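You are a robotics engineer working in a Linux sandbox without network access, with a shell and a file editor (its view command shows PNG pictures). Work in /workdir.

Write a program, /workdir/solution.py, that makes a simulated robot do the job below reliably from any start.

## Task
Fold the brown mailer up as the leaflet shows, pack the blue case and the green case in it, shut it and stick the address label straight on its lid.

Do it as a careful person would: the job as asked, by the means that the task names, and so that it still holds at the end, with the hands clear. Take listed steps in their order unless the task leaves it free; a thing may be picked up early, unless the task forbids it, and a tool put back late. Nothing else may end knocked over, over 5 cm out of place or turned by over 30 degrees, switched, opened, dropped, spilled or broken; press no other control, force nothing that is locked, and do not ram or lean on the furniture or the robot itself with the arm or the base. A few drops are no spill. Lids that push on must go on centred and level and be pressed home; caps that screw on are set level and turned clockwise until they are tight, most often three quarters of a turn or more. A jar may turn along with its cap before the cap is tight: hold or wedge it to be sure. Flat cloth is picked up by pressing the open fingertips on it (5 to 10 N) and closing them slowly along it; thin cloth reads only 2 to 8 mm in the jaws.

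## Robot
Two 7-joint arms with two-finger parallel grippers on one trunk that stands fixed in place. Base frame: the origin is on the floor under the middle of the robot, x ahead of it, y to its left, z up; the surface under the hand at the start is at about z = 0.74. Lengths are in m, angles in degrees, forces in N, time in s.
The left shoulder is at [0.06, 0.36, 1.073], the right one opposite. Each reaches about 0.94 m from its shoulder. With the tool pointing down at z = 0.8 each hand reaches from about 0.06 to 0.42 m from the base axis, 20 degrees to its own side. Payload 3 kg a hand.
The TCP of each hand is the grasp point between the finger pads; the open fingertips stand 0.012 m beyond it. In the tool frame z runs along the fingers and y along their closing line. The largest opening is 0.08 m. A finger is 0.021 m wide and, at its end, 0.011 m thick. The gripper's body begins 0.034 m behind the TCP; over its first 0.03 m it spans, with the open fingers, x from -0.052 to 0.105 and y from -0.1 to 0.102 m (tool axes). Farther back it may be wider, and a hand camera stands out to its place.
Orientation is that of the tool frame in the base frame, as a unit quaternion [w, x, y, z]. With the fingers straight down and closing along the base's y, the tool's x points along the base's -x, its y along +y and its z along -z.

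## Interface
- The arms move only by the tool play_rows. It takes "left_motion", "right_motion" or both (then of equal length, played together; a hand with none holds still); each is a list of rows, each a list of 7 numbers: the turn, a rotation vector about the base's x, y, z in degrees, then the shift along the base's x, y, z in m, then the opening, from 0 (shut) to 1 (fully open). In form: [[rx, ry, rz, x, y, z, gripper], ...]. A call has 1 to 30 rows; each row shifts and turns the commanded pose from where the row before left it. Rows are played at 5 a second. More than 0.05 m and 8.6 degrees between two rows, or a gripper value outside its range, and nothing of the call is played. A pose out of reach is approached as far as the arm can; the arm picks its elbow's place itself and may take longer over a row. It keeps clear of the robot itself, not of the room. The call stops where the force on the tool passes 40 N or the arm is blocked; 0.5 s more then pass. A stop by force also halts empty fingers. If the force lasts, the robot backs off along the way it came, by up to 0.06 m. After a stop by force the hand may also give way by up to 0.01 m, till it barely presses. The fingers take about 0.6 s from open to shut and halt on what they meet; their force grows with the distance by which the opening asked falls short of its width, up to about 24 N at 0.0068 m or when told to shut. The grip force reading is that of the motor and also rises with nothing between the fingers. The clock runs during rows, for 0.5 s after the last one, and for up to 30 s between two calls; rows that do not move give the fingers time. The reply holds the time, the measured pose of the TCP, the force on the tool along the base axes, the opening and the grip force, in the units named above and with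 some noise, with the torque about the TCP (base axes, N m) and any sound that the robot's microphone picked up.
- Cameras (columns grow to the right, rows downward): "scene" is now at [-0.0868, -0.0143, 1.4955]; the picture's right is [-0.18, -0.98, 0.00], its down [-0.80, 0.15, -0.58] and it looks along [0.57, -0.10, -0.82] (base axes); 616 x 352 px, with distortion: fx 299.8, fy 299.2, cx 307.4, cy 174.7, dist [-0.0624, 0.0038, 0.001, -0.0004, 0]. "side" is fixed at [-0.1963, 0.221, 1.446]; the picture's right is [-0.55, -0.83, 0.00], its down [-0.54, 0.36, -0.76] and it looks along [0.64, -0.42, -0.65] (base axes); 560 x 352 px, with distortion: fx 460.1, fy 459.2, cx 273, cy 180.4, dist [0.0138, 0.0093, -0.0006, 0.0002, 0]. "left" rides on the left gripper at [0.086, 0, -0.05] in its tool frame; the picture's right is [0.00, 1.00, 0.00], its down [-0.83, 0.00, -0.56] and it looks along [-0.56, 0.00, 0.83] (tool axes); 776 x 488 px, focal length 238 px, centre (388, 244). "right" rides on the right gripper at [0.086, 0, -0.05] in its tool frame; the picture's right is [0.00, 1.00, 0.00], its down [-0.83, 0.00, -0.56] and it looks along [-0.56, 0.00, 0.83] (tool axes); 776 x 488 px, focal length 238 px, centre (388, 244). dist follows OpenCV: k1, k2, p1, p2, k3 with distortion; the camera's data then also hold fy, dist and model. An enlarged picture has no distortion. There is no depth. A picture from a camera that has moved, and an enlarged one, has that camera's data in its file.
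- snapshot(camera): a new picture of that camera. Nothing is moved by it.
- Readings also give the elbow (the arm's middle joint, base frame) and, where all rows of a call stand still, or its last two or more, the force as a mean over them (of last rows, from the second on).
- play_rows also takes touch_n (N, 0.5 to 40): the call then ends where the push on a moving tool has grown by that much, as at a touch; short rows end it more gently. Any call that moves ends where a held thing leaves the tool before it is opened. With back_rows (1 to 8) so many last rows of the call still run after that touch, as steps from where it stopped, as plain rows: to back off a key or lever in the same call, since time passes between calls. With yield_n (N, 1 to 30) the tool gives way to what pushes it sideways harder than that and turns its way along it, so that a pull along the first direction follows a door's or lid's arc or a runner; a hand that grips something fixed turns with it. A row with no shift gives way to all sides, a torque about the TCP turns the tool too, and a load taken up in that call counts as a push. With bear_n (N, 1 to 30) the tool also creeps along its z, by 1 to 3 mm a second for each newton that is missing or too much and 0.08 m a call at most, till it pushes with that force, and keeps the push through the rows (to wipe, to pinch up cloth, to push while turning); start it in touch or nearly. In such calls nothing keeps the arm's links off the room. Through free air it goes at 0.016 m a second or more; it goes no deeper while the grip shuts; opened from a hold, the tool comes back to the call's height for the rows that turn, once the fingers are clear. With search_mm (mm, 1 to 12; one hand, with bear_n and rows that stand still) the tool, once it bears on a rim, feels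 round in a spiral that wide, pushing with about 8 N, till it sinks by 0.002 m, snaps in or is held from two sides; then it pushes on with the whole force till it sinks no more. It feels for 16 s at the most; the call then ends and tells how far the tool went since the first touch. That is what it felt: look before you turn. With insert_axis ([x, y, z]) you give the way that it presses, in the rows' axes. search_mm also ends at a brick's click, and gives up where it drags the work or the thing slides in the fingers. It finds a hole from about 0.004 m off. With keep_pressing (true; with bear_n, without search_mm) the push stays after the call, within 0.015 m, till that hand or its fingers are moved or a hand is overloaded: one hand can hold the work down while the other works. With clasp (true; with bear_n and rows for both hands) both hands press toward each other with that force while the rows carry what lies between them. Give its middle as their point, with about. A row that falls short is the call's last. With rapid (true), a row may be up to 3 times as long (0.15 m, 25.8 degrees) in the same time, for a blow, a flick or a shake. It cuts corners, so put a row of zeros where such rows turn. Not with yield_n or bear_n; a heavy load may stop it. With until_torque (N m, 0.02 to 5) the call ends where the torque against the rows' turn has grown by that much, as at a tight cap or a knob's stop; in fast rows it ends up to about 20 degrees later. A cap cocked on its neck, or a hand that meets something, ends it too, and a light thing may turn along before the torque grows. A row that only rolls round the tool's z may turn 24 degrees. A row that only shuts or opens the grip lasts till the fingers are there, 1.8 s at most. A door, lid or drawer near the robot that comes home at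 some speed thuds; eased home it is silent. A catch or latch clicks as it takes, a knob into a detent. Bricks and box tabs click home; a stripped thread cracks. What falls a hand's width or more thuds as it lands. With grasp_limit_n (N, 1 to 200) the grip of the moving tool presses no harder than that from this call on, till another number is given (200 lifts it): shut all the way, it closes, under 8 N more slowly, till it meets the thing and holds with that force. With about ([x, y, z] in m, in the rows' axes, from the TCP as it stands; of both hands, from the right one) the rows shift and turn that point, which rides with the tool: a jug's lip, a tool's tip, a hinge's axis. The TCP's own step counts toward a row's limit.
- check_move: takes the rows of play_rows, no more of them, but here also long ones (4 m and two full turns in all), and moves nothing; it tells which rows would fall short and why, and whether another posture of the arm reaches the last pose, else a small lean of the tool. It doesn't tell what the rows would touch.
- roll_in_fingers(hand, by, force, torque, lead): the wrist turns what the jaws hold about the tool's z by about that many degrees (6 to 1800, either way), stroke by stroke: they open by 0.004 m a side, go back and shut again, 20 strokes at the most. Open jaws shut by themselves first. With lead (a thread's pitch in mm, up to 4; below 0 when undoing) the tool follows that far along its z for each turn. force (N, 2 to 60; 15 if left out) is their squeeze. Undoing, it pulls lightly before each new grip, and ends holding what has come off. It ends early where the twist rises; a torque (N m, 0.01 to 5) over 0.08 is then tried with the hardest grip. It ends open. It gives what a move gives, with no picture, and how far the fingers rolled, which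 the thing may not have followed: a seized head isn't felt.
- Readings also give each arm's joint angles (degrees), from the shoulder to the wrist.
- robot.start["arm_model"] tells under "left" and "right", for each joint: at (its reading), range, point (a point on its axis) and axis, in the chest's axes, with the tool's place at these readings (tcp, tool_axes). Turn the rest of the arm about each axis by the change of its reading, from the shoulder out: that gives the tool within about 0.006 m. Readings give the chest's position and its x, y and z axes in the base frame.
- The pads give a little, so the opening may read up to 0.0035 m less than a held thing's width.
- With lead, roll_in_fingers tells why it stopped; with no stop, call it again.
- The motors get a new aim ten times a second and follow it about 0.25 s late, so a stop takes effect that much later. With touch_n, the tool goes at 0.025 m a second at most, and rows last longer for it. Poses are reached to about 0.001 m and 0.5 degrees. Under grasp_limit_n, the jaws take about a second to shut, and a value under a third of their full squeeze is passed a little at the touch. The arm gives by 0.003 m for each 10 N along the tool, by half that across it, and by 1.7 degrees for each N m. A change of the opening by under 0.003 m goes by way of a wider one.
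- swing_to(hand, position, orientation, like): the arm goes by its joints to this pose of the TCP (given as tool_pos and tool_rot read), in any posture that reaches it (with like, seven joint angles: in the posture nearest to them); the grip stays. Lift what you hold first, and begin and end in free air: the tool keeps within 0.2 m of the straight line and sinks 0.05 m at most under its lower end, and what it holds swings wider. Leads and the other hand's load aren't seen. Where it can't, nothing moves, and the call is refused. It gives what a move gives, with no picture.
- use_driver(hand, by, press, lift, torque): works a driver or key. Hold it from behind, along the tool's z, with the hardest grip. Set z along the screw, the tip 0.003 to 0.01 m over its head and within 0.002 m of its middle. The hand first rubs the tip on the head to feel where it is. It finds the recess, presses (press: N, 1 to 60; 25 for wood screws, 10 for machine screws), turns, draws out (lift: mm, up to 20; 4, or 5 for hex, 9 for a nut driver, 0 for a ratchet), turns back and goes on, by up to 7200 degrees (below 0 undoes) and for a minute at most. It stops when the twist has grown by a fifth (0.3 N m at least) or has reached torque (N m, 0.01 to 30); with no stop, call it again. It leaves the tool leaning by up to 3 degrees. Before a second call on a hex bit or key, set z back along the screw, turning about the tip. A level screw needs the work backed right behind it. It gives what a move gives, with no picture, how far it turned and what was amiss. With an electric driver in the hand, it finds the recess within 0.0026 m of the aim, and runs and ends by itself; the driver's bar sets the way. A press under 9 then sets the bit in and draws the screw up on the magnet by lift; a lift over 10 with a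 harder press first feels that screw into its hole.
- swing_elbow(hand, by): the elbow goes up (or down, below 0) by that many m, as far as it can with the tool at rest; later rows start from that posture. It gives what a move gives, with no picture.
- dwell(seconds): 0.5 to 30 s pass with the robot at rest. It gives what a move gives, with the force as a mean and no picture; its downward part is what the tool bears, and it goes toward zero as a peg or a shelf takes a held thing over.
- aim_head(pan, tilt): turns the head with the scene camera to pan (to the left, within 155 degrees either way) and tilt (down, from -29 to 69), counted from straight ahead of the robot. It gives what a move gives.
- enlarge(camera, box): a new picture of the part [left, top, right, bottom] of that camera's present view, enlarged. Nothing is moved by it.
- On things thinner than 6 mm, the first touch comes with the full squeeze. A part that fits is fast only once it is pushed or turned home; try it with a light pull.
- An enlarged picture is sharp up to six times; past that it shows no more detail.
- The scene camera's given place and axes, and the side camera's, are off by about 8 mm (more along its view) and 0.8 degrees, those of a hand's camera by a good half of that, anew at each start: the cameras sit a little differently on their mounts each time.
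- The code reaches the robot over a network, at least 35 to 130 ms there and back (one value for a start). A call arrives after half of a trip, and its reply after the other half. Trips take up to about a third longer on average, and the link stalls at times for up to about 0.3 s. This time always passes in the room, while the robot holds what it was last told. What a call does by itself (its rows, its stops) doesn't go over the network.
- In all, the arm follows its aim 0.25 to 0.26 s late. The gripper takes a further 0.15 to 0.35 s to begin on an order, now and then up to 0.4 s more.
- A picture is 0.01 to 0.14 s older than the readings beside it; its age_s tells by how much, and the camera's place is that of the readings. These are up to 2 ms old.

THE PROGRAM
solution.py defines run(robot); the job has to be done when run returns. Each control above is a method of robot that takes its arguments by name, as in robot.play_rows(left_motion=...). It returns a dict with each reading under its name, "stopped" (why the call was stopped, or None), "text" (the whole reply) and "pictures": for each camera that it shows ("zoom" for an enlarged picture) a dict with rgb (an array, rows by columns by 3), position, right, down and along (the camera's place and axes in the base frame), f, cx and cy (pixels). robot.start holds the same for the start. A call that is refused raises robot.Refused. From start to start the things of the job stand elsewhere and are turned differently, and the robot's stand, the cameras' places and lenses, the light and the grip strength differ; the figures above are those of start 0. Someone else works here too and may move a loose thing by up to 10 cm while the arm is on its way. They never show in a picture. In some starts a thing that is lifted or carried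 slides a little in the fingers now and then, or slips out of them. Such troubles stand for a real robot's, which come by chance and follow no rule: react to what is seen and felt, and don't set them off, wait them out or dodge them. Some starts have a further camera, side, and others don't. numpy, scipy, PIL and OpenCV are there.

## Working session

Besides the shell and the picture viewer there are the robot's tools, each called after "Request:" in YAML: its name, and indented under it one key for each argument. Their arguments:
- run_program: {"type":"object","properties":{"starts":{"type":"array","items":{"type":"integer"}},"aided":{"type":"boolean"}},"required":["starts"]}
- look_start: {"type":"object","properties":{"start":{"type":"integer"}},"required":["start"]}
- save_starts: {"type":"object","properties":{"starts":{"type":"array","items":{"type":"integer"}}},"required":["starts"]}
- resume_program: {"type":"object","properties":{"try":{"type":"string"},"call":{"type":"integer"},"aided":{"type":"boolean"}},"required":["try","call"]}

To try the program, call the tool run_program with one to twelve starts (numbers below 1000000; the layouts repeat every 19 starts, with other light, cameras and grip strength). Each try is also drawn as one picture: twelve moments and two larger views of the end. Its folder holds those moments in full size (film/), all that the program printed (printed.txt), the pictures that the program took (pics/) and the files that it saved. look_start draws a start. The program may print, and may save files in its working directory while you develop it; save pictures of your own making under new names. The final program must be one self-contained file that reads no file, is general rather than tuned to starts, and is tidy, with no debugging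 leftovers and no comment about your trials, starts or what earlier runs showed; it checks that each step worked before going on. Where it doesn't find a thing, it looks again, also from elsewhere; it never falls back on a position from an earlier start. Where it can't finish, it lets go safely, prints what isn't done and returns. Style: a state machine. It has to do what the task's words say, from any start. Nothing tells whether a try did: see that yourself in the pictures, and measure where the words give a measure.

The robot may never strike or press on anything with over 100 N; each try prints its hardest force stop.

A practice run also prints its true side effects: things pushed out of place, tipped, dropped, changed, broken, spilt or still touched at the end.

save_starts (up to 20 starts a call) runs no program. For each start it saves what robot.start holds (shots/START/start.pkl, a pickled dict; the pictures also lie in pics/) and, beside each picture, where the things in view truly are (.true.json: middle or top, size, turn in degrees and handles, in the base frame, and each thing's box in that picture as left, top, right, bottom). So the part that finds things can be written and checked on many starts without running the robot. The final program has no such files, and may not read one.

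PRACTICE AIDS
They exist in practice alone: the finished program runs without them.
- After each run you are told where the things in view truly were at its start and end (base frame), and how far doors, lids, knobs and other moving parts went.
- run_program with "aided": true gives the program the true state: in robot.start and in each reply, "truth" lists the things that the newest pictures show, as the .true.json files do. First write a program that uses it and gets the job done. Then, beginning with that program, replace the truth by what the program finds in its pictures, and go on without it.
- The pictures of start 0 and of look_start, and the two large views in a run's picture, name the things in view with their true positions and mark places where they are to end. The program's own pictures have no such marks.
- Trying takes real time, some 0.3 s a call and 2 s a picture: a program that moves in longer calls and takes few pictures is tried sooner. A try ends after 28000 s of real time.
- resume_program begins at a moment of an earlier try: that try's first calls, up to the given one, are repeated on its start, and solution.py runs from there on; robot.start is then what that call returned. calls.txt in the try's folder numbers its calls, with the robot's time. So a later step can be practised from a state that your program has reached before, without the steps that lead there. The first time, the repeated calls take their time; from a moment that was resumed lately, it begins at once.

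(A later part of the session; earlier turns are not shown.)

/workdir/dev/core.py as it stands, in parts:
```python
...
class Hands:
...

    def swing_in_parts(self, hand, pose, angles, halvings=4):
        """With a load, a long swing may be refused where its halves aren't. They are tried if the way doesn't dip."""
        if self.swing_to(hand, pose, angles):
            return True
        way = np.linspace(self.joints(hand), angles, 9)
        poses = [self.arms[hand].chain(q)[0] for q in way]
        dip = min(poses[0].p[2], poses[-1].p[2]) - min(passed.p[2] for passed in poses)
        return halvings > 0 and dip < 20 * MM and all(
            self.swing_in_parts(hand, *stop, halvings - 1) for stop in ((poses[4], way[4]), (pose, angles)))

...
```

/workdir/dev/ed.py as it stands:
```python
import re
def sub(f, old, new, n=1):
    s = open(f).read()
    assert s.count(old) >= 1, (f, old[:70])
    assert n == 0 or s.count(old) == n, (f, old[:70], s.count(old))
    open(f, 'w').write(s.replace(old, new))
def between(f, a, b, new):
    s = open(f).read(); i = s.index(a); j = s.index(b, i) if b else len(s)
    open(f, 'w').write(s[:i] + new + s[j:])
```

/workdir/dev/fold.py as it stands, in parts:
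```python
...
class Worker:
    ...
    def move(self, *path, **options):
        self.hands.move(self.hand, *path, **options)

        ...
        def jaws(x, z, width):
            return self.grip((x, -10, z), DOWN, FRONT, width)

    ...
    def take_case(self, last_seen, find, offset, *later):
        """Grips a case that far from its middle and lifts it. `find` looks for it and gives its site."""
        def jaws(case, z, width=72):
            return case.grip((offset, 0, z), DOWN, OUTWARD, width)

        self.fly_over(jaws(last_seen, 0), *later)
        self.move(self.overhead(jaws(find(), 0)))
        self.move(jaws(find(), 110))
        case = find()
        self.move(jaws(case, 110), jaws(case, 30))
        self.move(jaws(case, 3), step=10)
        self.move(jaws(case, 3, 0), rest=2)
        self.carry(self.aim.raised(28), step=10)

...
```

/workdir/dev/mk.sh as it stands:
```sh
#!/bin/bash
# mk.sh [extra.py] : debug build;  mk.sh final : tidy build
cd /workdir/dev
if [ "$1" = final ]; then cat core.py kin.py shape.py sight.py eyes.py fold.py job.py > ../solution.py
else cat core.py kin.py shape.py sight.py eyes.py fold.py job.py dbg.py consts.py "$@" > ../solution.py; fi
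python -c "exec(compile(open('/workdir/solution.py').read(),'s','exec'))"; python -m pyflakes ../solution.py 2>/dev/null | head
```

```bash
cd /workdir/dev; cat job.py
```

```text
# ---------------------------------------------------------------- the job

class Bench:
    """Where there is room for each stage of the work, reckoned from the mat's front right corner (m).

    The leaflet stands behind the mat, a wall and the feeder to its right, and tall fixtures beside its front left corner.
    """

    def __init__(self, front, right, label):
        near = max(0.36, np.clip(0.5, front + 0.04, front + 0.06))
        easy = max(near, 0.47)
        feeder = label.point((0, 50, 0))[1] + 0.06 * (abs(cos(label.yaw)) + abs(sin(label.yaw)))

        def place(x, from_right, yaw=-90):
            return Site(vec(x, right + from_right, TABLE), yaw)

        self.wall = right - 0.015
        self.turning = place(max(near, front + 0.085), np.interp(near, [0.36, 0.43], [0.53, 0.48]))
        self.walls = place(near, max(feeder - right + 0.23, np.interp(near, [0.36, 0.43, 0.5, 0.55], [0.55, 0.48, 0.48, 0.43])),
                           np.interp(near, [0.5, 0.55], [-90, -98]))
        nearer = max(0, near - front - 0.074)
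        self.overhang = place(near - nearer, max(feeder + 0.23, self.walls.origin[1] - 1.8 * max(0, nearer - 0.02)) - right, self.walls.yaw)
        self.ends = {"right": place(easy, np.clip(feeder - right + 0.335, 0.48, 0.555)), "left": place(easy, 0.47)}
        self.slots = [place(easy + behind, 0.755, 90) for behind in (0.155, 0.235)]
        self.fixtures = np.array([place(front + behind, 0.879).origin for behind in np.linspace(0.06, 0.13, 4)])

    def room(self, pose):
        """The gap between an upright hand and the tall fixtures, in mm."""
        outline = [(0, y, 0) for y in np.linspace(-0.09, 0.09, 7)] + [(x, 0, 0) for x in (-0.03, 0.03, 0.06, 0.09)]
        return np.linalg.norm((pose.p + outline @ pose.R.T)[:, None, :2] - self.fixtures[:, :2], axis=2).min() / MM - 33


class State(Enum):
    SURVEY = "finding the things"
    CLEAR = "clearing the cases off the work place"
    ARRANGE = "drawing the blank's front wall over the bench's edge"
    FRONT_FLAP = "raising the front wall"
    PLACE = "pushing the blank to its place"
    TUCK_FLAP = "raising the tuck flap"
    BACK_WALL = "standing the back wall up"
    FRONT_WALL = "standing the front wall up"
    RIGHT_FRONT_EAR = "folding the right front ear in"
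    RIGHT_BACK_EAR = "folding the right back ear in"
    RIGHT_FLAP = "raising the right side"
    NUDGE = "setting the back wall upright"
    RIGHT_WALL = "rolling the right side in"
    TRIM = "keeping the back wall upright"
    LEFT_FRONT_EAR = "folding the left front ear in"
    LEFT_BACK_EAR = "folding the left back ear in"
    LEFT_FLAP = "raising the left side"
    LEFT_WALL = "rolling the left side in"
    PACK = "packing the cases"
    LEFT_WING = "folding the lid's left wing"
    RIGHT_WING = "folding the lid's right wing"
    SQUARE = "setting the front wall upright"
    TUCK = "creasing the tuck"
    SHUT = "shutting the lid"
    HOME = "pressing the lid home"
    PEEL = "peeling the label off"
    LABEL = "sticking the label on"
    PRESS = "pressing the label down"
    SEAT = "making sure that the lid stays shut"
    DONE = "done"


class Job:
    """Each state does one step and checks it. It returns the state to go to, or None for the next one."""

    ATTEMPTS = 6
    VIEWPOINTS = ((0.50, 0.26, 8, -4), (0.38, 0.40, -8, 4), (0.56, 0.34, 0, 0))  # of the hands (m) and the head (degrees)

    def __init__(self, robot):
        self.robot, self.hands = robot, Hands(robot)
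        self.eyes = Eyes(robot, self.hands)
        left, right = self.left, self.right = [Worker(self.hands, self.eyes, hand) for hand in HANDS]
        self.troubles = Trouble, robot.Refused
        self.viewpoints = cycle(self.VIEWPOINTS)
        self.bench = self.label = None
        self.packed = []
        self.attempt = 0
        self.steps = {
            State.SURVEY: self.survey, State.CLEAR: self.clear, State.ARRANGE: lambda: self.arrange(self.bench.overhang, 9),
            State.FRONT_FLAP: self.raise_front, State.PLACE: lambda: self.arrange(self.bench.walls, 25), State.TUCK_FLAP: self.raise_tuck,
            State.BACK_WALL: self.stand_back_wall, State.FRONT_WALL: self.stand_front_wall,
            State.RIGHT_FRONT_EAR: partial(self.fold_ear, right, -1), State.RIGHT_BACK_EAR: partial(self.fold_ear, right, 1),
            State.RIGHT_FLAP: partial(self.raise_side, right), State.NUDGE: self.nudge,
            State.RIGHT_WALL: partial(self.roll_side, right), State.TRIM: self.trim,
            State.LEFT_FRONT_EAR: partial(self.fold_ear, left, -1), State.LEFT_BACK_EAR: partial(self.fold_ear, left, 1),
            State.LEFT_FLAP: partial(self.raise_side, left), State.LEFT_WALL: partial(self.roll_side, left),
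            State.PACK: self.pack, State.LEFT_WING: partial(self.fold_wing, left), State.RIGHT_WING: partial(self.fold_wing, right),
            State.SQUARE: self.square, State.TUCK: self.crease_tuck, State.SHUT: self.shut, State.HOME: self.press_home,
            State.PEEL: self.peel_label, State.LABEL: self.stick_label, State.PRESS: self.press_label, State.SEAT: self.seat_lid}

    def run(self, state=State.SURVEY):
        order, entered = list(State), []
        while state is not State.DONE and entered.count(state) < self.ATTEMPTS:
            entered.append(state)
            self.attempt = entered.count(state)
            try:
                state = self.steps[state]() or order[order.index(state) + 1]
                self.eyes.settle()
            except self.troubles as trouble:
                print(f"Trouble {state.value}: {trouble}")
                with suppress(*self.troubles):
                    self.recover(trouble)
        self.withdraw()
        left_over = [step.value for step in order[order.index(state):-1]]
        print("Not done: " + "; ".join(left_over) if left_over else "The mailer is folded, packed, shut and labelled.")

    def recover(self, trouble):
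        for worker in (self.left, self.right):
            if not worker.holding:
                worker.draw_off()
        if isinstance(trouble, Lost):
            self.look_elsewhere()

    def look_elsewhere(self):
        ahead, aside, *head = next(self.viewpoints)
        self.left.rest(ahead, aside)
        self.right.rest(ahead, aside)
        self.eyes.turn_head(*head)
        if self.bench:
            self.eyes.recover_mailer()

    def withdraw(self):
        self.right.carries_label = False
        for worker in (self.left, self.right):
            try:
                worker.rest()
            except self.troubles:
                with suppress(*self.troubles):
                    worker.draw_off()

    def expect(self, name, least):
        self.eyes.check_mailer()
        if self.eyes.angles[name] < least:
            raise Trouble(f"the {name} stands at only {self.eyes.angles[name]:.0f} degrees")

    def by_attempt(self, *choices):
        return choices[(self.attempt - 1) % len(choices)]

    def steady(self, worker, part=None):
        """Has the other hand hold the mailer for this one: by that part, or else the left hand by its flap and the right by its wall."""
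        holder, usual = (self.left, "flap") if worker is self.right else (self.right, "wall")
        worker.let_go()
        if holder.holding == "base":
            worker.rest()
        holder.hold(part or usual)

    # ---- making room

    def survey(self):
        if self.attempt == 1:
            self.left.rest()
            self.right.rest()
        self.eyes.survey()
        self.bench = Bench(*self.eyes.mat * MM, self.eyes.label)
        self.hands.arms["right"].wall = self.bench.wall

    def take_case(self, colour, offsets, goal):
        """Takes the case in a grip that leaves the hand room and lets it go on to the goal. Returns the grip's offset."""
        with suppress(Lost):
            self.eyes.find_case(colour)
        case, arm = self.eyes.cases[colour], self.hands.arms["left"]

        def way(heading, offset):
            pose, later = (site.grip((offset, 0, z), DOWN, OUTWARD, 0) for site, z in ((Site(case.origin, heading), 3), (goal, 50)))
            return [self.left.overhead(pose), pose, later, self.left.overhead(later)]

        def find():
            seen = self.eyes.find_case(colour)
            return Site(seen.origin, heading + wrap(seen.yaw - heading, 180))

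        grips = [(heading, offset) for heading in (case.yaw, case.yaw + 180) for offset in offsets]
        for heading, offset in sorted(grips, key=lambda grip: abs(grip[1]) / 20 - min(self.bench.room(way(*grip)[1]), 20) - 2 * sin(grip[0])):
            if arm.postures(way(heading, offset)):
                self.left.take_case(Site(case.origin, heading), find, offset, way(heading, offset)[2])
                return offset
        raise Trouble(f"the {colour} case is out of reach")

    def clear(self):
        def distance(colour, slot):
            return np.linalg.norm(self.eyes.cases[colour].origin - slot.origin)

        def waiting():
            return [colour for colour in CASES if min(distance(colour, slot) for slot in self.bench.slots) > 12 * MM]

        def room(move):
            colour, slot = move
            other = self.eyes.cases[CASES[colour == CASES[0]]]
            return min(np.linalg.norm(other.point((x, 0, 0)) - slot.point((y, 0, 0))) for x in (-23, 23) for y in (-23, 0, 23))

        for _ in CASES:
            if waiting():
                colour, slot = max(((colour, slot) for colour in waiting() for slot in self.bench.slots), key=room)
                self.left.park_case(slot, self.take_case(colour, (0, -36, 36), slot))
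                self.eyes.cases[colour] = slot
                self.eyes.find_case(colour)
        if waiting():
            raise Trouble("a case is not where it was put")

    def arrange(self, goal, within):
        """Drags and turns the blank to that site, within so many mm."""
        self.eyes.check_mailer()
        for _ in range(10):
            by = wrap(goal.yaw - self.eyes.site.yaw)
            shift = (self.bench.turning if abs(by) > 35 else goal).point(MIDDLE) - self.eyes.site.point(MIDDLE)
            if abs(shift[0]) < within * MM and abs(shift[1]) < max(12, within) * MM and abs(by) < 3 + within / 9:
                return
            for worker in (self.left, self.right):
                if worker.holding or worker is self.left and np.linalg.norm(shift) > 60 * MM:
                    worker.rest()
            if np.linalg.norm(shift) > 60 * MM:
                ahead = np.clip(0.45 - self.eyes.site.point(MIDDLE)[0] - shift[0] / 2, 0, 0.07)
                drag(self.hands, self.eyes, {self.right: vec(ahead, 0, 0) - unit(shift) * 30 * MM}, shift / DRAGGED, 0)
            else:
                most = self.by_attempt(70, 45, 30)
                by = np.clip(by / DRAGGED, -most, most)
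                apart = turn(UP, -by / 2 - 10) @ vec(0, 0.105, 0)
                drag(self.hands, self.eyes, {self.right: -apart, self.left: apart}, shift / DRAGGED, by)
        raise Trouble("the blank does not come to its place")

    def make_room(self, worker):
        """Draws the mailer by its left flap to where this hand has room at its end."""
        goal = self.bench.ends[worker.hand]
        for _ in range(3):
            shift = goal.origin - self.eyes.site.origin
            if abs(shift[0]) < 20 * MM and -20 * MM < shift[1] * worker.side < 8 * MM and abs(wrap(goal.yaw - self.eyes.site.yaw)) < 7:
                return
            self.left.let_go()
            self.right.rest()
            self.left.draw(goal)

    # ---- folding

    def lifter(self):
        """The hand that has room to raise the front wall and the tuck; the other one pins the base down."""
        lifter, holder = (self.left, self.right) if self.bench.walls.origin[0] < 0.4 else (self.right, self.left)
        if holder.holding != "base":
            lifter.rest()
        holder.hold("base")
        return lifter

    def raise_front(self):
        lifter = self.lifter()
        if np.linalg.norm(self.eyes.site.origin - self.bench.overhang.origin) > 25 * MM:
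            return State.ARRANGE
        lifter.raise_flap(FRONT_WALL, self.by_attempt(7, 9, 5.5, 12))
        self.expect("front wall", 22)

    def raise_tuck(self):
        """At first the lid rises with the tuck; each lift weakens the tuck's crease, till it takes the whole bend."""
        for newtons in self.by_attempt((5, 6.5, 6.5), (4, 8, 5)):
            self.lifter().raise_flap(TUCK_FLAP, newtons)
            self.eyes.check_mailer()
            if self.eyes.angles["tuck flap"] > 22:
                return
        raise Trouble("the tuck flap did not stay up")

    def stand_back_wall(self):
        self.steady(self.right)
        if self.eyes.angles["back wall"] < 50:
            if self.eyes.angles["tuck flap"] < 16:
                return State.TUCK_FLAP
            self.right.draw_back_wall()
            self.expect("back wall", 50)
        self.right.crease_wall(1)
        self.expect("back wall", 72)

    def stand_front_wall(self):
        self.make_room(self.right)
        self.steady(self.right)
        self.right.crease_wall(-1)
        self.expect("front wall", 72)

    def fold_ear(self, worker, end):
        if end < 0:
            self.make_room(worker)
        self.steady(worker)
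        worker.fold_ear(end)
        self.expect(f"{worker.hand} {'back' if end > 0 else 'front'} ear", 70)

    def raise_side(self, worker):
        self.steady(worker)
        for again in (False, True):
            worker.raise_flap(SIDE_FLAP, *self.by_attempt((4, GENTLE), (5, GENTLE), (4, BRISK)), coax=again or worker is self.left)
            self.eyes.check_mailer()
            if sum(worker.side_angles()) > 24:
                return
        raise Trouble("the side flap did not stay up")

    def nudge(self):
        """The first side catches both walls by their ears, so these have to be nearly upright then."""
        self.steady(self.right)
        self.right.nudge_back_wall()
        self.expect("back wall", 76 if self.attempt < 3 else 60)

    def roll_side(self, worker):
        self.steady(worker)
        clicked = worker.roll_side()
        self.eyes.check_mailer()
        if not clicked and sum(worker.side_angles()) < 255:
            raise Trouble("the tab did not click home")

    def trim(self):
        if self.eyes.angles["back wall"] < 80:
            self.nudge()

    # ---- packing, shutting, labelling

    def pack(self):
        def in_box():
            return self.eyes.share_in_box(colour) > 0.65

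        for colour in CASES[len(self.packed):]:
            self.steady(self.left)
            if self.attempt == 1 or not in_box():
                self.take_case(colour, (0,), self.left.site)
                self.left.pack_case()
                if not in_box():
                    raise Trouble(f"the {colour} case is not in the box")
            self.packed.append(colour)

    def fold_wing(self, worker):
        self.steady(worker, "wall's front" if worker is self.right else "wall")
        worker.fold_wing()
        self.expect(f"{worker.hand} lid wing", 86 if self.attempt < 3 else 75)

    def square(self):
        """Only an upright front wall holds the tuck."""
        if self.eyes.angles["front wall"] < 82:
            self.steady(self.right, "wall's edge")
            self.right.square_front_wall()
            self.expect("front wall", 80 if self.attempt < 3 else 0)

    def crease_tuck(self):
        self.steady(self.right, "wall's edge")
        self.right.crease_tuck()
        self.expect("tuck flap", 35)

    def shut(self):
        self.steady(self.right, "wall's edge")
        if self.eyes.slopes()[1] < 150:
            if self.eyes.slopes()[1] > 118:
                self.right.reopen_lid()
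            self.right.tuck_in(self.by_attempt(110, 117, 123))
            self.expect("lid", 150 - self.eyes.slopes()[0])

    def press_home(self):
        self.steady(self.right, "wall's edge")
        self.right.press_lid()
        self.eyes.check_mailer()
        if self.eyes.slopes()[1] < 150:
            return State.SHUT
        if self.eyes.slopes()[1] < 168:
            raise Trouble("the lid does not go home")

    def peel_label(self):
        self.left.rest()
        if not self.label and not self.right.carries_label:
            self.right.take_label(self.eyes.find_label)
        self.right.rest()
        if self.eyes.label_still_fed():
            self.right.carries_label = False
            raise Trouble("the label is still on the feeder")

    def stick_label(self):
        if self.right.carries_label:
            self.right.lay_label()
        self.right.rest()
        try:
            self.label, _ = self.eyes.find_stuck_label()
        except Lost:
            self.eyes.find_label()
            return State.PEEL

    def press_label(self):
        self.right.press_label(self.label)

    def seat_lid(self):
        """Working on the lid loosens the tuck. The label's height shows whether the lid is down."""
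        self.right.press_lid(-22)
        self.right.rest()
        self.eyes.check_mailer()
        if self.eyes.slopes()[1] < 150:
            return State.SHUT
        _, rise = self.eyes.find_stuck_label()
        if rise > 2:
            raise Trouble(f"the lid stands {rise:.0f} mm too high")


def run(robot):
    Job(robot).run()
```

```bash
cd /workdir/dev; cat > /tmp/e.py <<'EOF'
from ed import *
sub('core.py','halvings=4','halvings=5')
sub('fold.py','''        self.move(jaws(case, 3), step=10)
''','''        self.move(jaws(case, 3), step=10, touch_n=12)
''')
EOF
PYTHONPATH=. python /tmp/e.py; cat eyes.py; cat sum.sh sec.sh; nproc
```

```text
CHAINS = [("front wall",), ("back wall", "lid", "tuck flap")] + [
    tuple(f"{hand} {part}" for part in parts) for hand in HANDS
    for parts in (("front ear",), ("back ear",), ("outer wall", "wall top", "inner wall"), ("lid wing",))]


def around(value, reach, step):
    return value + np.arange(-reach, reach + step / 2, step)


def site_of(state):
    return Site(vec(*state[:2] * MM, TABLE), wrap(state[2]))


class Eyes:
    """Finds the things in the pictures and keeps track of the mailer's place and folds."""

    MAT = vec(408, 800)
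    MAILER = mailer_model()
    CASE = slab(*CASE_SIZE[:2], 0, CASE_SIZE[2])
    FED_LABEL, STUCK_LABEL = (Sheet(50, 3 * LABEL_THIRD, z) for z in (FEEDER_Z, RIM_Z))

    def __init__(self, robot, hands):
        self.robot, self.hands = robot, hands
        self.cameras = Cameras()
        self.scene = None
        self.balance = {camera: np.ones(3, np.float32) for camera in Cameras.NAMES}
        self.mat = self.site = self.label = None
        self.cases = {}
        self.angles = dict.fromkeys(self.MAILER.names[1:], 0.0)
        self.bent = set()
        self.ranges = {}

    # ---- pictures

    def picture(self, camera, about, radius):
        """A hand camera's picture, or the scene camera's enlarged about a point."""
        if camera != "scene" or about is None:
            return self.robot.snapshot(camera=camera)["pictures"][camera]
        inward = self.scene.inward(about)
        half = self.scene.size / self.scene.size[0] * self.scene.f * radius / inward[2]
        middle = np.clip(self.scene.pixels(inward), 20, self.scene.size - 20)
        box = np.r_[np.maximum(middle - half, 0), np.minimum(middle + half, self.scene.size)]
        return self.robot.enlarge(camera="scene", box=box.astype(int).tolist())["pictures"]["zoom"]

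    def views(self, cameras, about=None, radius=320):
        views = [View(camera, self.picture(camera, about, radius), self.cameras.errors[self.cameras.columns(camera)], robot_solids(self.hands, camera))
                 for camera in cameras]
        for view in views:
            view.rgb *= self.balance[view.camera]
        return views

    def turn_head(self, left, down):
        """Turns the head by that much from where it looked at the start."""
        pan, tilt = self.robot.start["head pan, tilt"]
        self.robot.aim_head(pan=pan + left, tilt=min(68, tilt + down))
        self.scene, = self.views(["scene"])

    @staticmethod
    def look_for(views, colour):
        for view in views:
            red, green, blue = cv2.split(view.rgb + 4)
            if colour == "brown":
                view.look_for(red - 1.43 * blue, 0.09 * blue + 2)
                continue
            shade = np.minimum(blue - 1.5 * red, 3 * (blue - green)) if colour == "blue" else np.minimum(green - 1.57 * red, 3 * (green - blue))
            outlines, _ = cv2.findContours((shade > 0).astype(np.uint8), cv2.RETR_EXTERNAL, cv2.CHAIN_APPROX_SIMPLE)
            printed = cv2.erode(cv2.drawContours(np.zeros(shade.shape, np.uint8), outlines, -1, 1, cv2.FILLED), None) > 0
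            view.look_for(np.where(printed, np.maximum(shade, 8), shade), 0.09 * red + 2)

    # ---- the work place

    def find_mat(self, view):
        """The grey mat's front right corner, by the step to the bench's warmer colour."""
        xs, ys = np.arange(80, 1100, 4.0), np.arange(-750, 520, 4.0)
        table = block(xs, ys, [0]).reshape(len(xs), len(ys), 3)
        rgb = cv2.GaussianBlur(view.at(view.rgb, table), (0, 0), 0.6) + 4
        warmth = np.log(rgb[..., 0] / rgb[..., 2])
        deep, long = (self.MAT / 4).astype(int)
        rows, columns, step = len(xs) - deep, len(ys) - long, np.float32([[1, 0, 0, 0, -1]])
        front, back, right, left = (cv2.boxFilter(np.exp(-((cv2.filter2D(warmth, -1, kernel) - 0.17) / 0.1) ** 2), -1, size, anchor=(0, 0))
                                    for kernel, size in ((step.T, (long, 1)), (-step.T, (long, 1)), (step, (1, deep)), (-step, (1, deep))))
        score = front[:rows, :columns] + back[deep:, :columns] + right[:rows, :columns] + left[:rows, long:]
        if score.max() < 1:
            raise Lost("the mat is not in sight")
        row, column = np.unravel_index(score.argmax(), score.shape)
        self.mat = vec(xs[row], ys[column])

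    def over_mat(self, step, margin):
        return [np.arange(start + margin, start + size - margin, step) for start, size in zip(self.mat, self.MAT)]

    def take_balance(self, views):
        """Scales each camera's colours so that the mat is grey."""
        mat = block(*self.over_mat(10, 20), [0])
        for view in views:
            rgb = view.at(view.rgb, mat)[view.at(view.robot_depth, mat) > 9e3] + 1
            if len(rgb) < 100:
                raise Lost(f"the {view.camera} camera does not see the mat")
            ratios = rgb[:, 1:2] / rgb
            warmth = np.log(ratios[:, 2] / ratios[:, 0])
            gains = np.median(ratios[warmth < np.percentile(warmth, 25) + 0.1], axis=0)
            view.rgb *= gains
            self.balance[view.camera] *= gains

    def survey(self):
        """Finds the mat, the flat blank, the cases and the label."""
        views = self.views(Cameras.NAMES)
        self.scene = views[-1]
        self.find_mat(self.scene)
        self.take_balance(views)
        self.look_for(views, "brown")
        self.site = site_of(search(views, *self.over_mat(16, 30), np.arange(0, 360, 8), self.MAILER.faces[:, 1:], self.MAILER.surround)[0])
        self.fit_mailer(views)
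        self.find_mat(self.scene)
        for colour in CASES:
            self.fit_case(views, colour, self.over_mat(10, -100))
        self.fit_fed_label(views)

    # ---- the mailer

    def state(self, site, angles):
        return vec(*site.origin[:2] / MM, site.yaw, *angles.values())

    def foresee(self, goals, mishaps=()):
        """Tells to which angles creases are being bent, and where a mishap may leave them. Until `settle`, each look weighs all between."""
        for name, angle in [*goals.items(), *dict(mishaps).items()]:
            passed = (*self.ranges.get(name, ()), self.angles[name], angle)
            self.ranges[name] = min(passed), max(passed)
            self.bent.add(name)
        self.angles.update(goals)

    def foresee_move(self, about, shift, by):
        """Tells that the mailer was turned about that point and shifted."""
        origin = about + shift + turn(UP, by) @ (self.site.origin - about)
        self.site = Site(vec(*origin[:2], TABLE), wrap(self.site.yaw + by))

    def settle(self):
        self.ranges = {}

    def likeliest_folds(self, views, site):
        """Tries the foreseen creases at all angles on their way, those of the same flap together."""
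        def candidates(name):
            low, high = self.ranges[name]
            return [self.angles[name], *(angle for angle in np.linspace(low, high, 1 + int(np.ceil((high - low) / 15))) if abs(angle - self.angles[name]) > 7)]

        def support(trial):
            solids = self.MAILER.solids(self.state(site, {**angles, **trial}))
            changes = [abs(angle - self.angles[name]) for name, angle in trial.items()]
            return sum(view.support(solids) for view in views) - 2 * sum(changes) - 120 * any(changes)

        angles = dict(self.angles)
        for chain in CHAINS:
            names = [name for name in chain if name in self.ranges]
            if names:
                angles.update(max((dict(zip(names, choice)) for choice in product(*map(candidates, names))), key=support))
        return angles

    def fit_from(self, views, site):
        spread = vec(20, 20, 8, *[8 if name in self.ranges else 3 if name in self.bent else 0.4 for name in self.angles])
        for _ in range(3):
            state = self.state(site, self.likeliest_folds(views, site))
            fit = self.cameras.fit(views, self.MAILER, state, spread)
            site = site_of(fit.state)
            if not self.ranges or abs(fit.state - state)[:3].max() < 1.5:
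                break
        return fit

    def fit_mailer(self, views):
        """Follows the mailer from where it was last; if that doesn't fit the pictures, seeks it farther off."""
        fit = self.fit_from(views, self.site)
        if fit.matched < 0.7:
            x, y, yaw = self.state(self.site, {})
            surface = self.MAILER.surface(self.state(site_of(np.zeros(3)), self.angles))
            place, _ = search(views, around(x, 140, 10), around(y, 140, 10), around(yaw, 84, 6), surface)
            fit = max(fit, self.fit_from(views, site_of(place)), key=lambda fit: fit.matched)
        if fit.matched < 0.45:
            raise Lost("the mailer is not seen as it should be")
        if fit.matched > 0.88:
            self.cameras.learn(fit)
            self.cameras.correct(views)
        self.site = site_of(fit.state)
        self.angles = {name: angle if name in self.bent else 0.0 for name, angle in zip(self.angles, fit.state[3:])}

    def check_mailer(self):
        views = self.views(Cameras.NAMES, on_table(self.site.point((0, 30, 50))))
        self.look_for(views, "brown")
        self.fit_mailer(views)
        return views

    def recover_mailer(self):
        """Looks for the mailer; if it isn't seen as expected, tries other angles for all creases that were ever bent."""
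        try:
            self.check_mailer()
        except Lost:
            for change in (-45, 30):
                self.foresee({}, {name: self.angles[name] + change for name in self.bent})
            self.check_mailer()

    def slopes(self):
        return self.angles["back wall"], self.angles["back wall"] + self.angles["lid"]

    # ---- cases and label

    def fit_case(self, views, colour, region):
        self.look_for(views, colour)
        place, score = search(views, *region, np.arange(0, 180, 15), self.CASE.faces[::2, 1:], 1.15 * self.CASE.surround - UP * 10)
        fit = self.cameras.fit(views, self.CASE, place, vec(20, 20, 15), (16, 10, 6, 4, 3))
        if score * len(views) < 1 or fit.matched < 0.3:
            raise Lost(f"the {colour} case is not in sight")
        self.cases[colour] = site_of(fit.state)

    def find_case(self, colour):
        """Seeks a case near where it was last, then all over the mat."""
        last = on_table(self.cases[colour].origin)
        try:
            self.fit_case(self.views(("left", "scene"), last), colour, [around(value, 120, 10) for value in last[:2]])
        except Lost:
            self.fit_case(self.views(Cameras.NAMES), colour, self.over_mat(10, -100))
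        return self.cases[colour]

    def share_in_box(self, colour):
        """How much of a case's top shows that colour inside the box, in the camera that sees most of it."""
        views = self.check_mailer()
        self.look_for(views, colour)
        x, y, yaw = self.state(self.site, {})
        top = self.CASE.faces[:, 1:] * 0.85 + UP * (CARD + 2.4)
        return max(search([view], around(x, 16, 4), around(y, 16, 4), [yaw], top + UP * below)[1] for view in views for below in (0, CASE_SIZE[2]))

    def fit_label(self, views, model, region, around_it, unsure=0.1, least=0.0):
        """Finds the label as a patch that is brighter than the points around it, then its rim by a level just under its own brightness.

        Returns its site and by how much it lies too high. `unsure` is how far off its height may be, `least` the contrast that it must have.
        """
        papers = []
        for view in views:
            line = 3 * view.f / np.linalg.norm(view.position - vec(region[0].mean(), region[1].mean(), FEEDER_Z))
            papers.append(cv2.morphologyEx(view.rgb[..., 2] + 4, cv2.MORPH_CLOSE, np.ones([2 * int(line) + 1] * 2)))
            view.evidence = np.where(view.robot_depth < 1e4, 0, np.log(papers[-1] / np.median(papers[-1])))
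        place, contrast = search(views, *region, model.faces[:, 1:], around_it)
        place = np.r_[place, 0]
        for view, paper in zip(views, papers):
            level = np.percentile(view.at(paper, model.surface(place), 255), 70)
            view.look_for(paper - 0.86 * level, 0.05 * level)
        fit = self.cameras.fit(views, model, place, vec(12, 12, 10, unsure), (10, 7, 5, 3, 3))
        if contrast < least or fit.matched < 0.55:
            raise Lost("the label is not in sight")
        return site_of(fit.state), fit.state[3]

    def fit_fed_label(self, views):
        feeder = np.vstack([block((-40, -20, 0, 20, 40), (50, 65, 80), [FEEDER_Z]), self.FED_LABEL.surround])
        region = self.over_mat(6, -60)[0], self.mat[1] + np.arange(0, 330, 6), np.arange(-160, -15, 10)
        self.label, _ = self.fit_label(views, self.FED_LABEL, region, feeder)

    def find_label(self):
        self.fit_fed_label(self.views(("right", "scene"), on_table(self.label.point((0, 0, FEEDER_Z))), 200))
        return self.label

    def label_still_fed(self):
        before = self.label
        try:
            return np.linalg.norm(self.find_label().origin - before.origin) < 10 * MM
        except Lost:
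            return False

    def label_place(self):
        return Site(self.site.point((LABEL_X, WALL * cos(self.angles["back wall"]), 0)), self.site.yaw)

    def find_stuck_label(self):
        views = self.check_mailer()
        x, y, yaw = self.state(self.label_place(), {})
        region = around(x, 24, 3), around(y, 40, 4), around(yaw, 20, 5)
        return self.fit_label(views, self.STUCK_LABEL, region, block((-36, 36), (-25, 0, 25), [RIM_Z]), unsure=10, least=0.28)
#!/bin/bash
r=$1; shift; for k in "$@"; do echo "== $k"; grep -E "PRINT|PEEK|walls" /workdir/runs/${r}_start$k/log.txt | grep -v -E "^PRINT (SURVEY|Not done|CLEAR)" | sed 's/^PRINT //; s/; the commanded pose.*//; s/(the readings are from after the stop)//; s/^Trouble [^:]*:/  !/; s/hand was stopped: stopped in//; s/the force on the tool passed its limit at//' | cut -c1-${W:-150}; done
#!/bin/bash
# sec.sh run start STATE nth : one section of a log
awk -v s="===== $3 " -v n="${4:-1}" 'index($0,"=====")==1{on=0; if(index($0,s)==1){c++; if(c==n||n==0) on=1}} on' /workdir/runs/$1_start$2/log.txt | grep -v -E "STALE|^PRINT [A-Z_]+ t" | sed 's/<[a-z_]*:[0-9]*//; s/ stale:.*//; s/; the commanded pose.*//; s/(the readings are from after the stop)//' | cut -c1-${5:-200}
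2
```

```bash
cd /workdir/dev; ls ../runs | tail -20; ./sec.sh 077 114 CLEAR 0 200 | head -60
```

```text
073_start110
074_start110
075_start110
076_start110
077_start112
077_start113
077_start114
077_start115
077_start116
077_start117
077_start118
077_start119
077_start120
077_start121
077_start122
077_start123
078_start112
078_start116
078_start119
078_start121
===== CLEAR call 7
   find_case 1 #9 m0.83 cpu0.4 ('green',) [526.8 175.2] 36.4
10 t25 rise:1064 L p[35 616 281.5] F[ 0 -1  0] w72.2
11 t29 swing_into:253<<genexpr>:219 L p[112 442 252.4] F[1 0 0] w72.2 q[   5   -2   17  133    1   49 -123]
   find_case 2 #13 m0.78 cpu0.4 ('green',) [526.7 173.3] 36.2
14 t31 take_case:1399 L p[113 439 250.2] F[0 1 0] w72.2
   find_case 3 #16 m0.80 cpu0.4 ('green',) [527.5 173.4] 36.2
17 t33 take_case:1400 L p[112 436 122.3] F[1 0 0] w72.2
   find_case 4 #19 m0.91 cpu0.4 ('green',) [527.5 172.9] 36.2
20 t35 take_case:1402 L p[113 435 40.8] F[-1  0  0] w72.2
21 t36 take_case:1403 L p[114 437 15.5] F[1 0 0] w72.2
22 t38 take_case:1404 L p[114 437 15.3] F[0 0 0] w51.4
23 t39 carry:1408 L p[111 439 41.4] F[ 0  0 -1] w51.4
24 t41 carry:1408 L p[293 437 29.2] F[-1  0 -1] w51.4
25 t43 park_case:1417 L p[293 439 15.0] F[ 0  0 -1] w51.4
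26 t44 park_case:1418 L p[293 439 15.0] F[1 0 0] w72.2
27 t45 park_case:1419 L p[293 438 121.4] F[ 0  0 -1] w72.2
   find_case 5 #29 m0.84 cpu0.4 ('green',) [708.2 195.6] 88.8
   find_case 6 #31 m0.92 cpu0.6 ('blue',) [356.1  14.9] 68.8
32 t49 rise:1064 L p[292 439 254.1] F[-1  1 -1] w72.2
33 t53 swing_into:253<<genexpr>:219 L p[-76 301 252.6] F[-1 -1  1] w72.2 q[ 26 -11  24 143   6  47 -66]
   find_case 7 #35 m0.93 cpu0.4 ('blue',) [355.2  13.9] 68.9
36 t54 take_case:1399 L p[-76 303 252.8] F[-1  0  0] w72.2
   find_case 8 #38 m0.93 cpu0.4 ('blue',) [355.2  14.2] 68.9
39 t56 take_case:1400 L p[-80 301 122.3] F[ 0 -1  0] w72.2
   find_case 9 #41 m0.90 cpu0.4 ('blue',) [356.5  14.2] 68.6
42 t58 take_case:1402 L p[-76 302 46.7] F[0 0 1] w72.2
43 t60 take_case:1403 L p[-74 299 26.6] F[-1  4 25] w71.8
44 t61 take_case:1404 L p[-73 298 28.3] F[ 0 -1  0] w4.1 q[ 34  24  12 142 -24  13 -43] R p[-44 -59 281.7] F[ 1  0 -2] w80.0 q[ -8 -28  11 154   6  54 -47] left joints allow a turn about the tool's z 
PRINT Trouble clearing the cases off the work place: the left hand was stopped: stopped in row 1 (left hand): the force on the tool passed its limit at 40 N 
45 t62 draw_off:1105 L p[-74 297 29.1] F[ 1 -1  1] w12.3 stops so far: 1, the hardest at 40 N
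46 t64 draw_off:1105 L p[-76 298 76.7] F[-1  1 -1] w12.3 stops so far: 1, the hardest at 40 N
47 t66 draw_off:1105 L p[-75 297 106.3] F[0 0 0] w12.3 stops so far: 1, the hardest at 40 N
48 t67 draw_off:1105 R p[-44 -59 281.8] F[0 0 1] w80.0 stops so far: 1, the hardest at 40 N
49 t68 draw_off:1105 R p[-43 -59 332.4] F[1 0 1] w80.0 stops so far: 1, the hardest at 40 N
50 t70 draw_off:1105 R p[-42 -59 362.3] F[0 0 0] w80.0 stops so far: 1, the hardest at 40 N
===== CLEAR call 50
   find_case 10 #52 m0.91 cpu0.5 ('blue',) [390.6  41.7] 66.6
53 t74 rise:1064 L p[-74 298 251.8] F[-1  0  0] w72.1 stops so far: 1, the hardest at 40 N
54 t76 swing_into:253<<genexpr>:219 L p[-38 326 250.8] F[0 1 0] w72.1 q[ 23 -10  21 142   5  47 -73] stops so far: 1, the hardest at 40 N
   find_case 11 #56 m0.93 cpu0.5 ('blue',) [389.2  41.1] 66.7
57 t78 take_case:1399 L p[-39 326 251.8] F[ 0  0 -1] w72.1 stops so far: 1, the hardest at 40 N
   find_case 12 #59 m0.93 cpu0.4 ('blue',) [389.8  40.4] 66.8
60 t80 take_case:1400 L p[-39 325 121.7] F[0 0 1] w72.1 stops so far: 1, the hardest at 40 N
   find_case 13 #62 m0.91 cpu0.5 ('blue',) [390.4  40.9] 66.6
63 t82 take_case:1402 L p[-39 327 43.5] F[ 1 -1  1] w72.1 stops so far: 1, the hardest at 40 N
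64 t83 take_case:1403 L p[-38 326 15.2] F[ 0  0 -1] w72.1 stops so far: 1, the hardest at 40 N
65 t85 take_case:1404 L p[-38 326 15.4] F[0 0 1] w51.5 stops so far: 1, the hardest at 40 N
66 t86 carry:1408 L p[-39 326 42.6] F[-1  0  0] w51.5 stops so far: 1, the hardest at 40 N
67 t90 carry:1408 L p[214 446 29.5] F[ 0 -1  0] w51.5 stops so far: 1, the hardest at 40 N
68 t91 park_case:1417 L p[214 447 16.4] F[ 0  0 -1] w51.5 stops so far: 1, the hardest at 40 N
69 t92 park_case:1418 L p[214 447 16.5] F[0 0 0] w71.4 stops so far: 1, the hardest at 40 N
70 t94 park_case:1419 L p[212 446 122.4] F[ 0  0 -1] w71.4 stops so far: 1, the hardest at 40 N
   find_case 14 #72 m0.93 cpu0.4 ('blue',) [625.6 191.6] 90.0
```

```bash
cd /workdir/dev; ./mk.sh e50.py; cat e50.py; (DYAW=-3 timeout 400 python stub.py "[4,9]" 2>&1 | tail -30 | cut -c1-200); ./mk.sh e50.py
```

```text
D.PEEK={'tip_lid':'bw lid tuck','tuck_in':'fw bw lid tuck','press_lid':'fw bw lid tuck'}
4 t850 looks 68 ok  CLEAR l park_case leaflet/body -37; CLEAR l park_case leaflet/l7 -33; CLEAR l park_case leaflet/l6 -25; CLEAR l park_case leaflet/cam -17; CLEAR l rise leaflet/body -10; ARRANGE l 
9 t874 looks 70 ok  CLEAR l park_case leaflet/body -23; CLEAR l park_case leaflet/cam -20; CLEAR l park_case leaflet/l7 -17; CLEAR l rise leaflet/body -9; ARRANGE r drag q4 169; FRONT_FL r rise q4 166
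```

Request:
run_program:
  starts: [124,125,126,127,128,129,130,131,132,133,134,135]

```text
start 124: the program ran to its end; ended at 1018 s after 801 calls; force stops 0; side effects: none; picture: runs/079_start124/film.png
truly, at the start (base frame, m): brown mailer middle [0.541, -0.098, 0.742], turned -105.0 degrees; case middle [0.68, 0.104, 0.748], turned 70.0 degrees; brown mailer inside top [0.544, -0.099, 0.743], turned -105.0 degrees; case middle [0.767, 0.227, 0.748], turned -29.0 degrees; address label middle [0.64, -0.358, 0.815], turned -119.0 degrees; label feeder middle [0.684, -0.382, 0.777], turned -119.0 degrees; brown mailer right inner wall middle [0.494, -0.268, 0.742], turned to -0.0 degrees (shut 90.0, open 0.0); brown mailer right back ear middle [0.585, -0.213, 0.742], turned to -0.0 degrees (shut 90.0, open 0.0); brown mailer right wall top middle [0.502, -0.238, 0.742], turned to -0.0 degrees (shut 90.0, open 0.0); brown mailer right lid wing middle [0.658, -0.226, 0.742], turned to -0.0 degrees (shut 90.0, open 0.0); brown mailer right outer wall middle [0.511, -0.207, 0.742], turned to -0.0 degrees (shut 90.0, open 0.0); brown mailer right front ear middle [0.444, -0.175, 0.742], turned to -0.0 degrees (shut 90.0, open 0.0); brown mailer back wall middle [0.613, -0.118, 0.742], turned to -0.1 degrees (shut 90.0, open 0.0); brown mailer lid middle [0.683, -0.137, 0.742], turned to -0.0 degrees (shut 90.0, open 0.0); guide pin middle [0.54, 0.365, 0.792], turned -90.0 degrees; guide pin middle [0.49, 0.365, 0.792], turned -90.0 degrees
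truly, at the end (base frame, m): brown mailer middle [0.504, -0.038, 0.741], turned -88.0 degrees; case middle [0.504, -0.038, 0.751], turned 92.0 degrees; brown mailer inside top [0.508, -0.038, 0.743], turned -88.0 degrees; case middle [0.502, -0.038, 0.767], turned -88.0 degrees; address label middle [0.501, -0.058, 0.799], turned -89.0 degrees; guide pin middle [0.49, 0.365, 0.792], turned -90.0 degrees; guide pin middle [0.54, 0.365, 0.792], turned -90.0 degrees; pin block middle [0.515, 0.365, 0.752], turned -90.0 degrees; brown mailer right wall top middle [0.506, -0.118, 0.799], turned to 90.7 degrees (shut 90.0, open 0.0); brown mailer right front ear middle [0.478, -0.119, 0.77], turned to 89.3 degrees (shut 90.0, open 0.0); brown mailer right outer wall middle [0.506, -0.122, 0.771], turned to 89.5 degrees (shut 90.0, open 0.0); brown mailer right inner wall middle [0.506, -0.115, 0.771], turned to 88.6 degrees (shut 90.0, open 0.0); small black plate middle [0.655, 0.375, 0.76], turned -90.0 degrees; nest tray middle [0.515, 0.54, 0.757], turned -90.0 degrees; brown mailer right lid wing middle [0.508, -0.109, 0.776], turned to 94.3 degrees (shut 90.0, open 0.0); brown mailer right back ear middle [0.532, -0.117, 0.768], turned to 89.4 degrees (shut 90.0, open 0.0)
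truly, parts that move: brown mailer right inner wall turns from 90 (shut) to 0 (open) degrees: -0 at the start, -0 to -0 on the way, -0 at the end; brown mailer right back ear turns from 90 (shut) to 0 (open) degrees: -0 at the start, -0 to -0 on the way, -0 at the end; brown mailer right wall top turns from 90 (shut) to 0 (open) degrees: -0 at the start, -0 to -0 on the way, -0 at the end; brown mailer right lid wing turns from 90 (shut) to 0 (open) degrees: -0 at the start, -0 to -0 on the way, 0 at the end; brown mailer right outer wall turns from 90 (shut) to 0 (open) degrees: -0 at the start, -0 to -0 on the way, 0 at the end; brown mailer right front ear turns from 90 (shut) to 0 (open) degrees: -0 at the start, -0 to -0 on the way, -0 at the end; brown mailer back wall turns from 90 (shut) to 0 (open) degrees: -0.1 at the start, -0.1 to -0.1 on the way, -0.1 at the end; brown mailer lid turns from 90 (shut) to 0 (open) degrees: -0 at the start, -0 to -0 on the way, -0 at the end
label [19.6  6.2] -0.4 rise -0.4
label [19.5 -3.3] -0.5 rise -1.9
The mailer is folded, packed, shut and labelled.

start 125: the program ran to its end; ended at 1106 s after 854 calls; force stops 0; side effects: none; picture: runs/079_start125/film.png
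truly, at the start (base frame, m): brown mailer middle [0.574, -0.162, 0.742], turned -42.0 degrees; case middle [0.522, 0.213, 0.748], turned -62.0 degrees; brown mailer inside top [0.577, -0.159, 0.743], turned -42.0 degrees; case middle [0.684, 0.152, 0.748], turned 144.0 degrees; address label middle [0.561, -0.443, 0.815], turned -69.0 degrees; brown mailer tuck flap middle [0.718, 0.0, 0.742], turned to 0.0 degrees (shut 90.0, open 0.0); brown mailer left lid wing middle [0.602, 0.01, 0.742], turned to -0.0 degrees (shut 90.0, open 0.0); brown mailer lid middle [0.672, -0.052, 0.742], turned to -0.0 degrees (shut 90.0, open 0.0); label feeder middle [0.608, -0.425, 0.777], turned -69.0 degrees; brown mailer front wall middle [0.525, -0.217, 0.742], turned to -0.0 degrees (shut 90.0, open 0.0); brown mailer left back ear middle [0.548, -0.041, 0.742], turned to 0.0 degrees (shut 90.0, open 0.0); brown mailer left front ear middle [0.451, -0.15, 0.742], turned to -0.0 degrees (shut 90.0, open 0.0); brown mailer back wall middle [0.624, -0.106, 0.742], turned to -0.1 degrees (shut 90.0, open 0.0); brown mailer right front ear middle [0.6, -0.282, 0.742], turned to -0.0 degrees (shut 90.0, open 0.0); brown mailer right lid wing middle [0.741, -0.113, 0.742], turned to -0.0 degrees (shut 90.0, open 0.0); guide pin middle [0.54, 0.365, 0.792], turned -90.0 degrees
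truly, at the end (base frame, m): brown mailer middle [0.51, -0.043, 0.741], turned -82.0 degrees; case middle [0.508, -0.042, 0.751], turned -82.0 degrees; brown mailer inside top [0.514, -0.043, 0.743], turned -82.0 degrees; case middle [0.509, -0.044, 0.767], turned 98.0 degrees; address label middle [0.51, -0.063, 0.799], turned -82.0 degrees; guide pin middle [0.49, 0.365, 0.792], turned -90.0 degrees; guide pin middle [0.54, 0.365, 0.792], turned -90.0 degrees; pin block middle [0.515, 0.365, 0.752], turned -90.0 degrees; label feeder middle [0.608, -0.425, 0.777], turned -69.0 degrees; brown mailer right wall top middle [0.521, -0.123, 0.799], turned to 90.7 degrees (shut 90.0, open 0.0); brown mailer right front ear middle [0.493, -0.127, 0.771], turned to 89.3 degrees (shut 90.0, open 0.0); brown mailer right outer wall middle [0.522, -0.126, 0.771], turned to 89.5 degrees (shut 90.0, open 0.0); small black plate middle [0.655, 0.375, 0.76], turned -90.0 degrees; nest tray middle [0.515, 0.54, 0.757], turned -90.0 degrees; brown mailer right inner wall middle [0.521, -0.119, 0.771], turned to 88.6 degrees (shut 90.0, open 0.0); brown mailer right lid wing middle [0.522, -0.113, 0.776], turned to 94.5 degrees (shut 90.0, open 0.0)
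truly, parts that move: brown mailer tuck flap turns from 90 (shut) to 0 (open) degrees: 0 at the start, 0 to 0 on the way, 0 at the end; brown mailer left lid wing turns from 90 (shut) to 0 (open) degrees: -0 at the start, -0 to -0 on the way, -0 at the end; brown mailer lid turns from 90 (shut) to 0 (open) degrees: -0 at the start, -0 to -0 on the way, 0 at the end; brown mailer front wall turns from 90 (shut) to 0 (open) degrees: -0 at the start, -0 to -0 on the way, -0 at the end; brown mailer left back ear turns from 90 (shut) to 0 (open) degrees: 0 at the start, 0 to 0 on the way, 0 at the end; brown mailer left front ear turns from 90 (shut) to 0 (open) degrees: -0 at the start, -0 to -0 on the way, -0 at the end; brown mailer back wall turns from 90 (shut) to 0 (open) degrees: -0.1 at the start, -0.1 to -0.1 on the way, -0.1 at the end; brown mailer right front ear turns from 90 (shut) to 0 (open) degrees: -0 at the start, -0 to -0 on the way, 0 at the end
label [19.2  6.7] -0.5 rise 0.2
label [19.2 -3. ] -0.1 rise -1.9
The mailer is folded, packed, shut and labelled.

start 126: the program ran to its end; ended at 1090 s after 838 calls; force stops 1, the hardest at 40 N; side effects: none; picture: runs/079_start126/film.png
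truly, at the start (base frame, m): brown mailer middle [0.627, -0.158, 0.742], turned -30.0 degrees; case middle [0.696, 0.238, 0.748], turned -43.0 degrees; brown mailer inside top [0.629, -0.155, 0.743], turned -30.0 degrees; case middle [0.522, 0.068, 0.748], turned -137.0 degrees; address label middle [0.625, -0.434, 0.815], turned -60.0 degrees; label feeder middle [0.668, -0.409, 0.777], turned -60.0 degrees; brown mailer front wall middle [0.59, -0.222, 0.742], turned to -0.0 degrees (shut 90.0, open 0.0); brown mailer right front ear middle [0.676, -0.272, 0.742], turned to -0.0 degrees (shut 90.0, open 0.0); brown mailer left front ear middle [0.504, -0.171, 0.742], turned to -0.0 degrees (shut 90.0, open 0.0); brown mailer right outer wall middle [0.724, -0.215, 0.742], turned to -0.0 degrees (shut 90.0, open 0.0); brown mailer left outer wall middle [0.53, -0.101, 0.742], turned to -0.0 degrees (shut 90.0, open 0.0); brown mailer right wall top middle [0.752, -0.232, 0.742], turned to -0.0 degrees (shut 90.0, open 0.0); brown mailer left wall top middle [0.502, -0.085, 0.742], turned to -0.0 degrees (shut 90.0, open 0.0); brown mailer right inner wall middle [0.779, -0.248, 0.742], turned to -0.0 degrees (shut 90.0, open 0.0); guide pin middle [0.54, 0.365, 0.792], turned -90.0 degrees; brown mailer back wall middle [0.665, -0.094, 0.742], turned to -0.1 degrees (shut 90.0, open 0.0)
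truly, at the end (base frame, m): brown mailer middle [0.488, -0.033, 0.741], turned -90.0 degrees; case middle [0.488, -0.033, 0.751], turned -90.0 degrees; brown mailer inside top [0.492, -0.033, 0.743], turned -90.0 degrees; case middle [0.488, -0.032, 0.767], turned -90.0 degrees; address label middle [0.489, -0.056, 0.799], turned -90.0 degrees; guide pin middle [0.49, 0.365, 0.792], turned -90.0 degrees; guide pin middle [0.54, 0.365, 0.792], turned -90.0 degrees; pin block middle [0.515, 0.365, 0.752], turned -90.0 degrees; brown mailer right wall top middle [0.489, -0.113, 0.799], turned to 92.8 degrees (shut 90.0, open 0.0); brown mailer right front ear middle [0.461, -0.113, 0.771], turned to 89.3 degrees (shut 90.0, open 0.0); brown mailer right outer wall middle [0.489, -0.117, 0.771], turned to 89.5 degrees (shut 90.0, open 0.0); nest tray middle [0.515, 0.54, 0.757], turned -90.0 degrees; brown mailer right inner wall middle [0.489, -0.109, 0.771], turned to 86.4 degrees (shut 90.0, open 0.0); small black plate middle [0.655, 0.375, 0.76], turned -90.0 degrees; brown mailer right lid wing middle [0.491, -0.103, 0.776], turned to 95.0 degrees (shut 90.0, open 0.0); label feeder middle [0.668, -0.409, 0.777], turned -60.0 degrees
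truly, parts that move: brown mailer front wall turns from 90 (shut) to 0 (open) degrees: -0 at the start, -0 to -0 on the way, -0 at the end; brown mailer right front ear turns from 90 (shut) to 0 (open) degrees: -0 at the start, -0 to -0 on the way, -0 at the end; brown mailer left front ear turns from 90 (shut) to 0 (open) degrees: -0 at the start, -0 to -0 on the way, -0 at the end; brown mailer right outer wall turns from 90 (shut) to 0 (open) degrees: -0 at the start, -0 to -0 on the way, -0 at the end; brown mailer left outer wall turns from 90 (shut) to 0 (open) degrees: -0 at the start, -0 to -0 on the way, -0 at the end; brown mailer right wall top turns from 90 (shut) to 0 (open) degrees: -0 at the start, -0 to -0 on the way, -0 at the end; brown mailer left wall top turns from 90 (shut) to 0 (open) degrees: -0 at the start, -0 to -0 on the way, -0 at the end; brown mailer right inner wall turns from 90 (shut) to 0 (open) degrees: -0 at the start, -0 to -0 on the way, -0 at the end
label [23.   8.5] -0.3 rise 4.0
label [22.9 -1.1] 0.7 rise -1.2
The mailer is folded, packed, shut and labelled.

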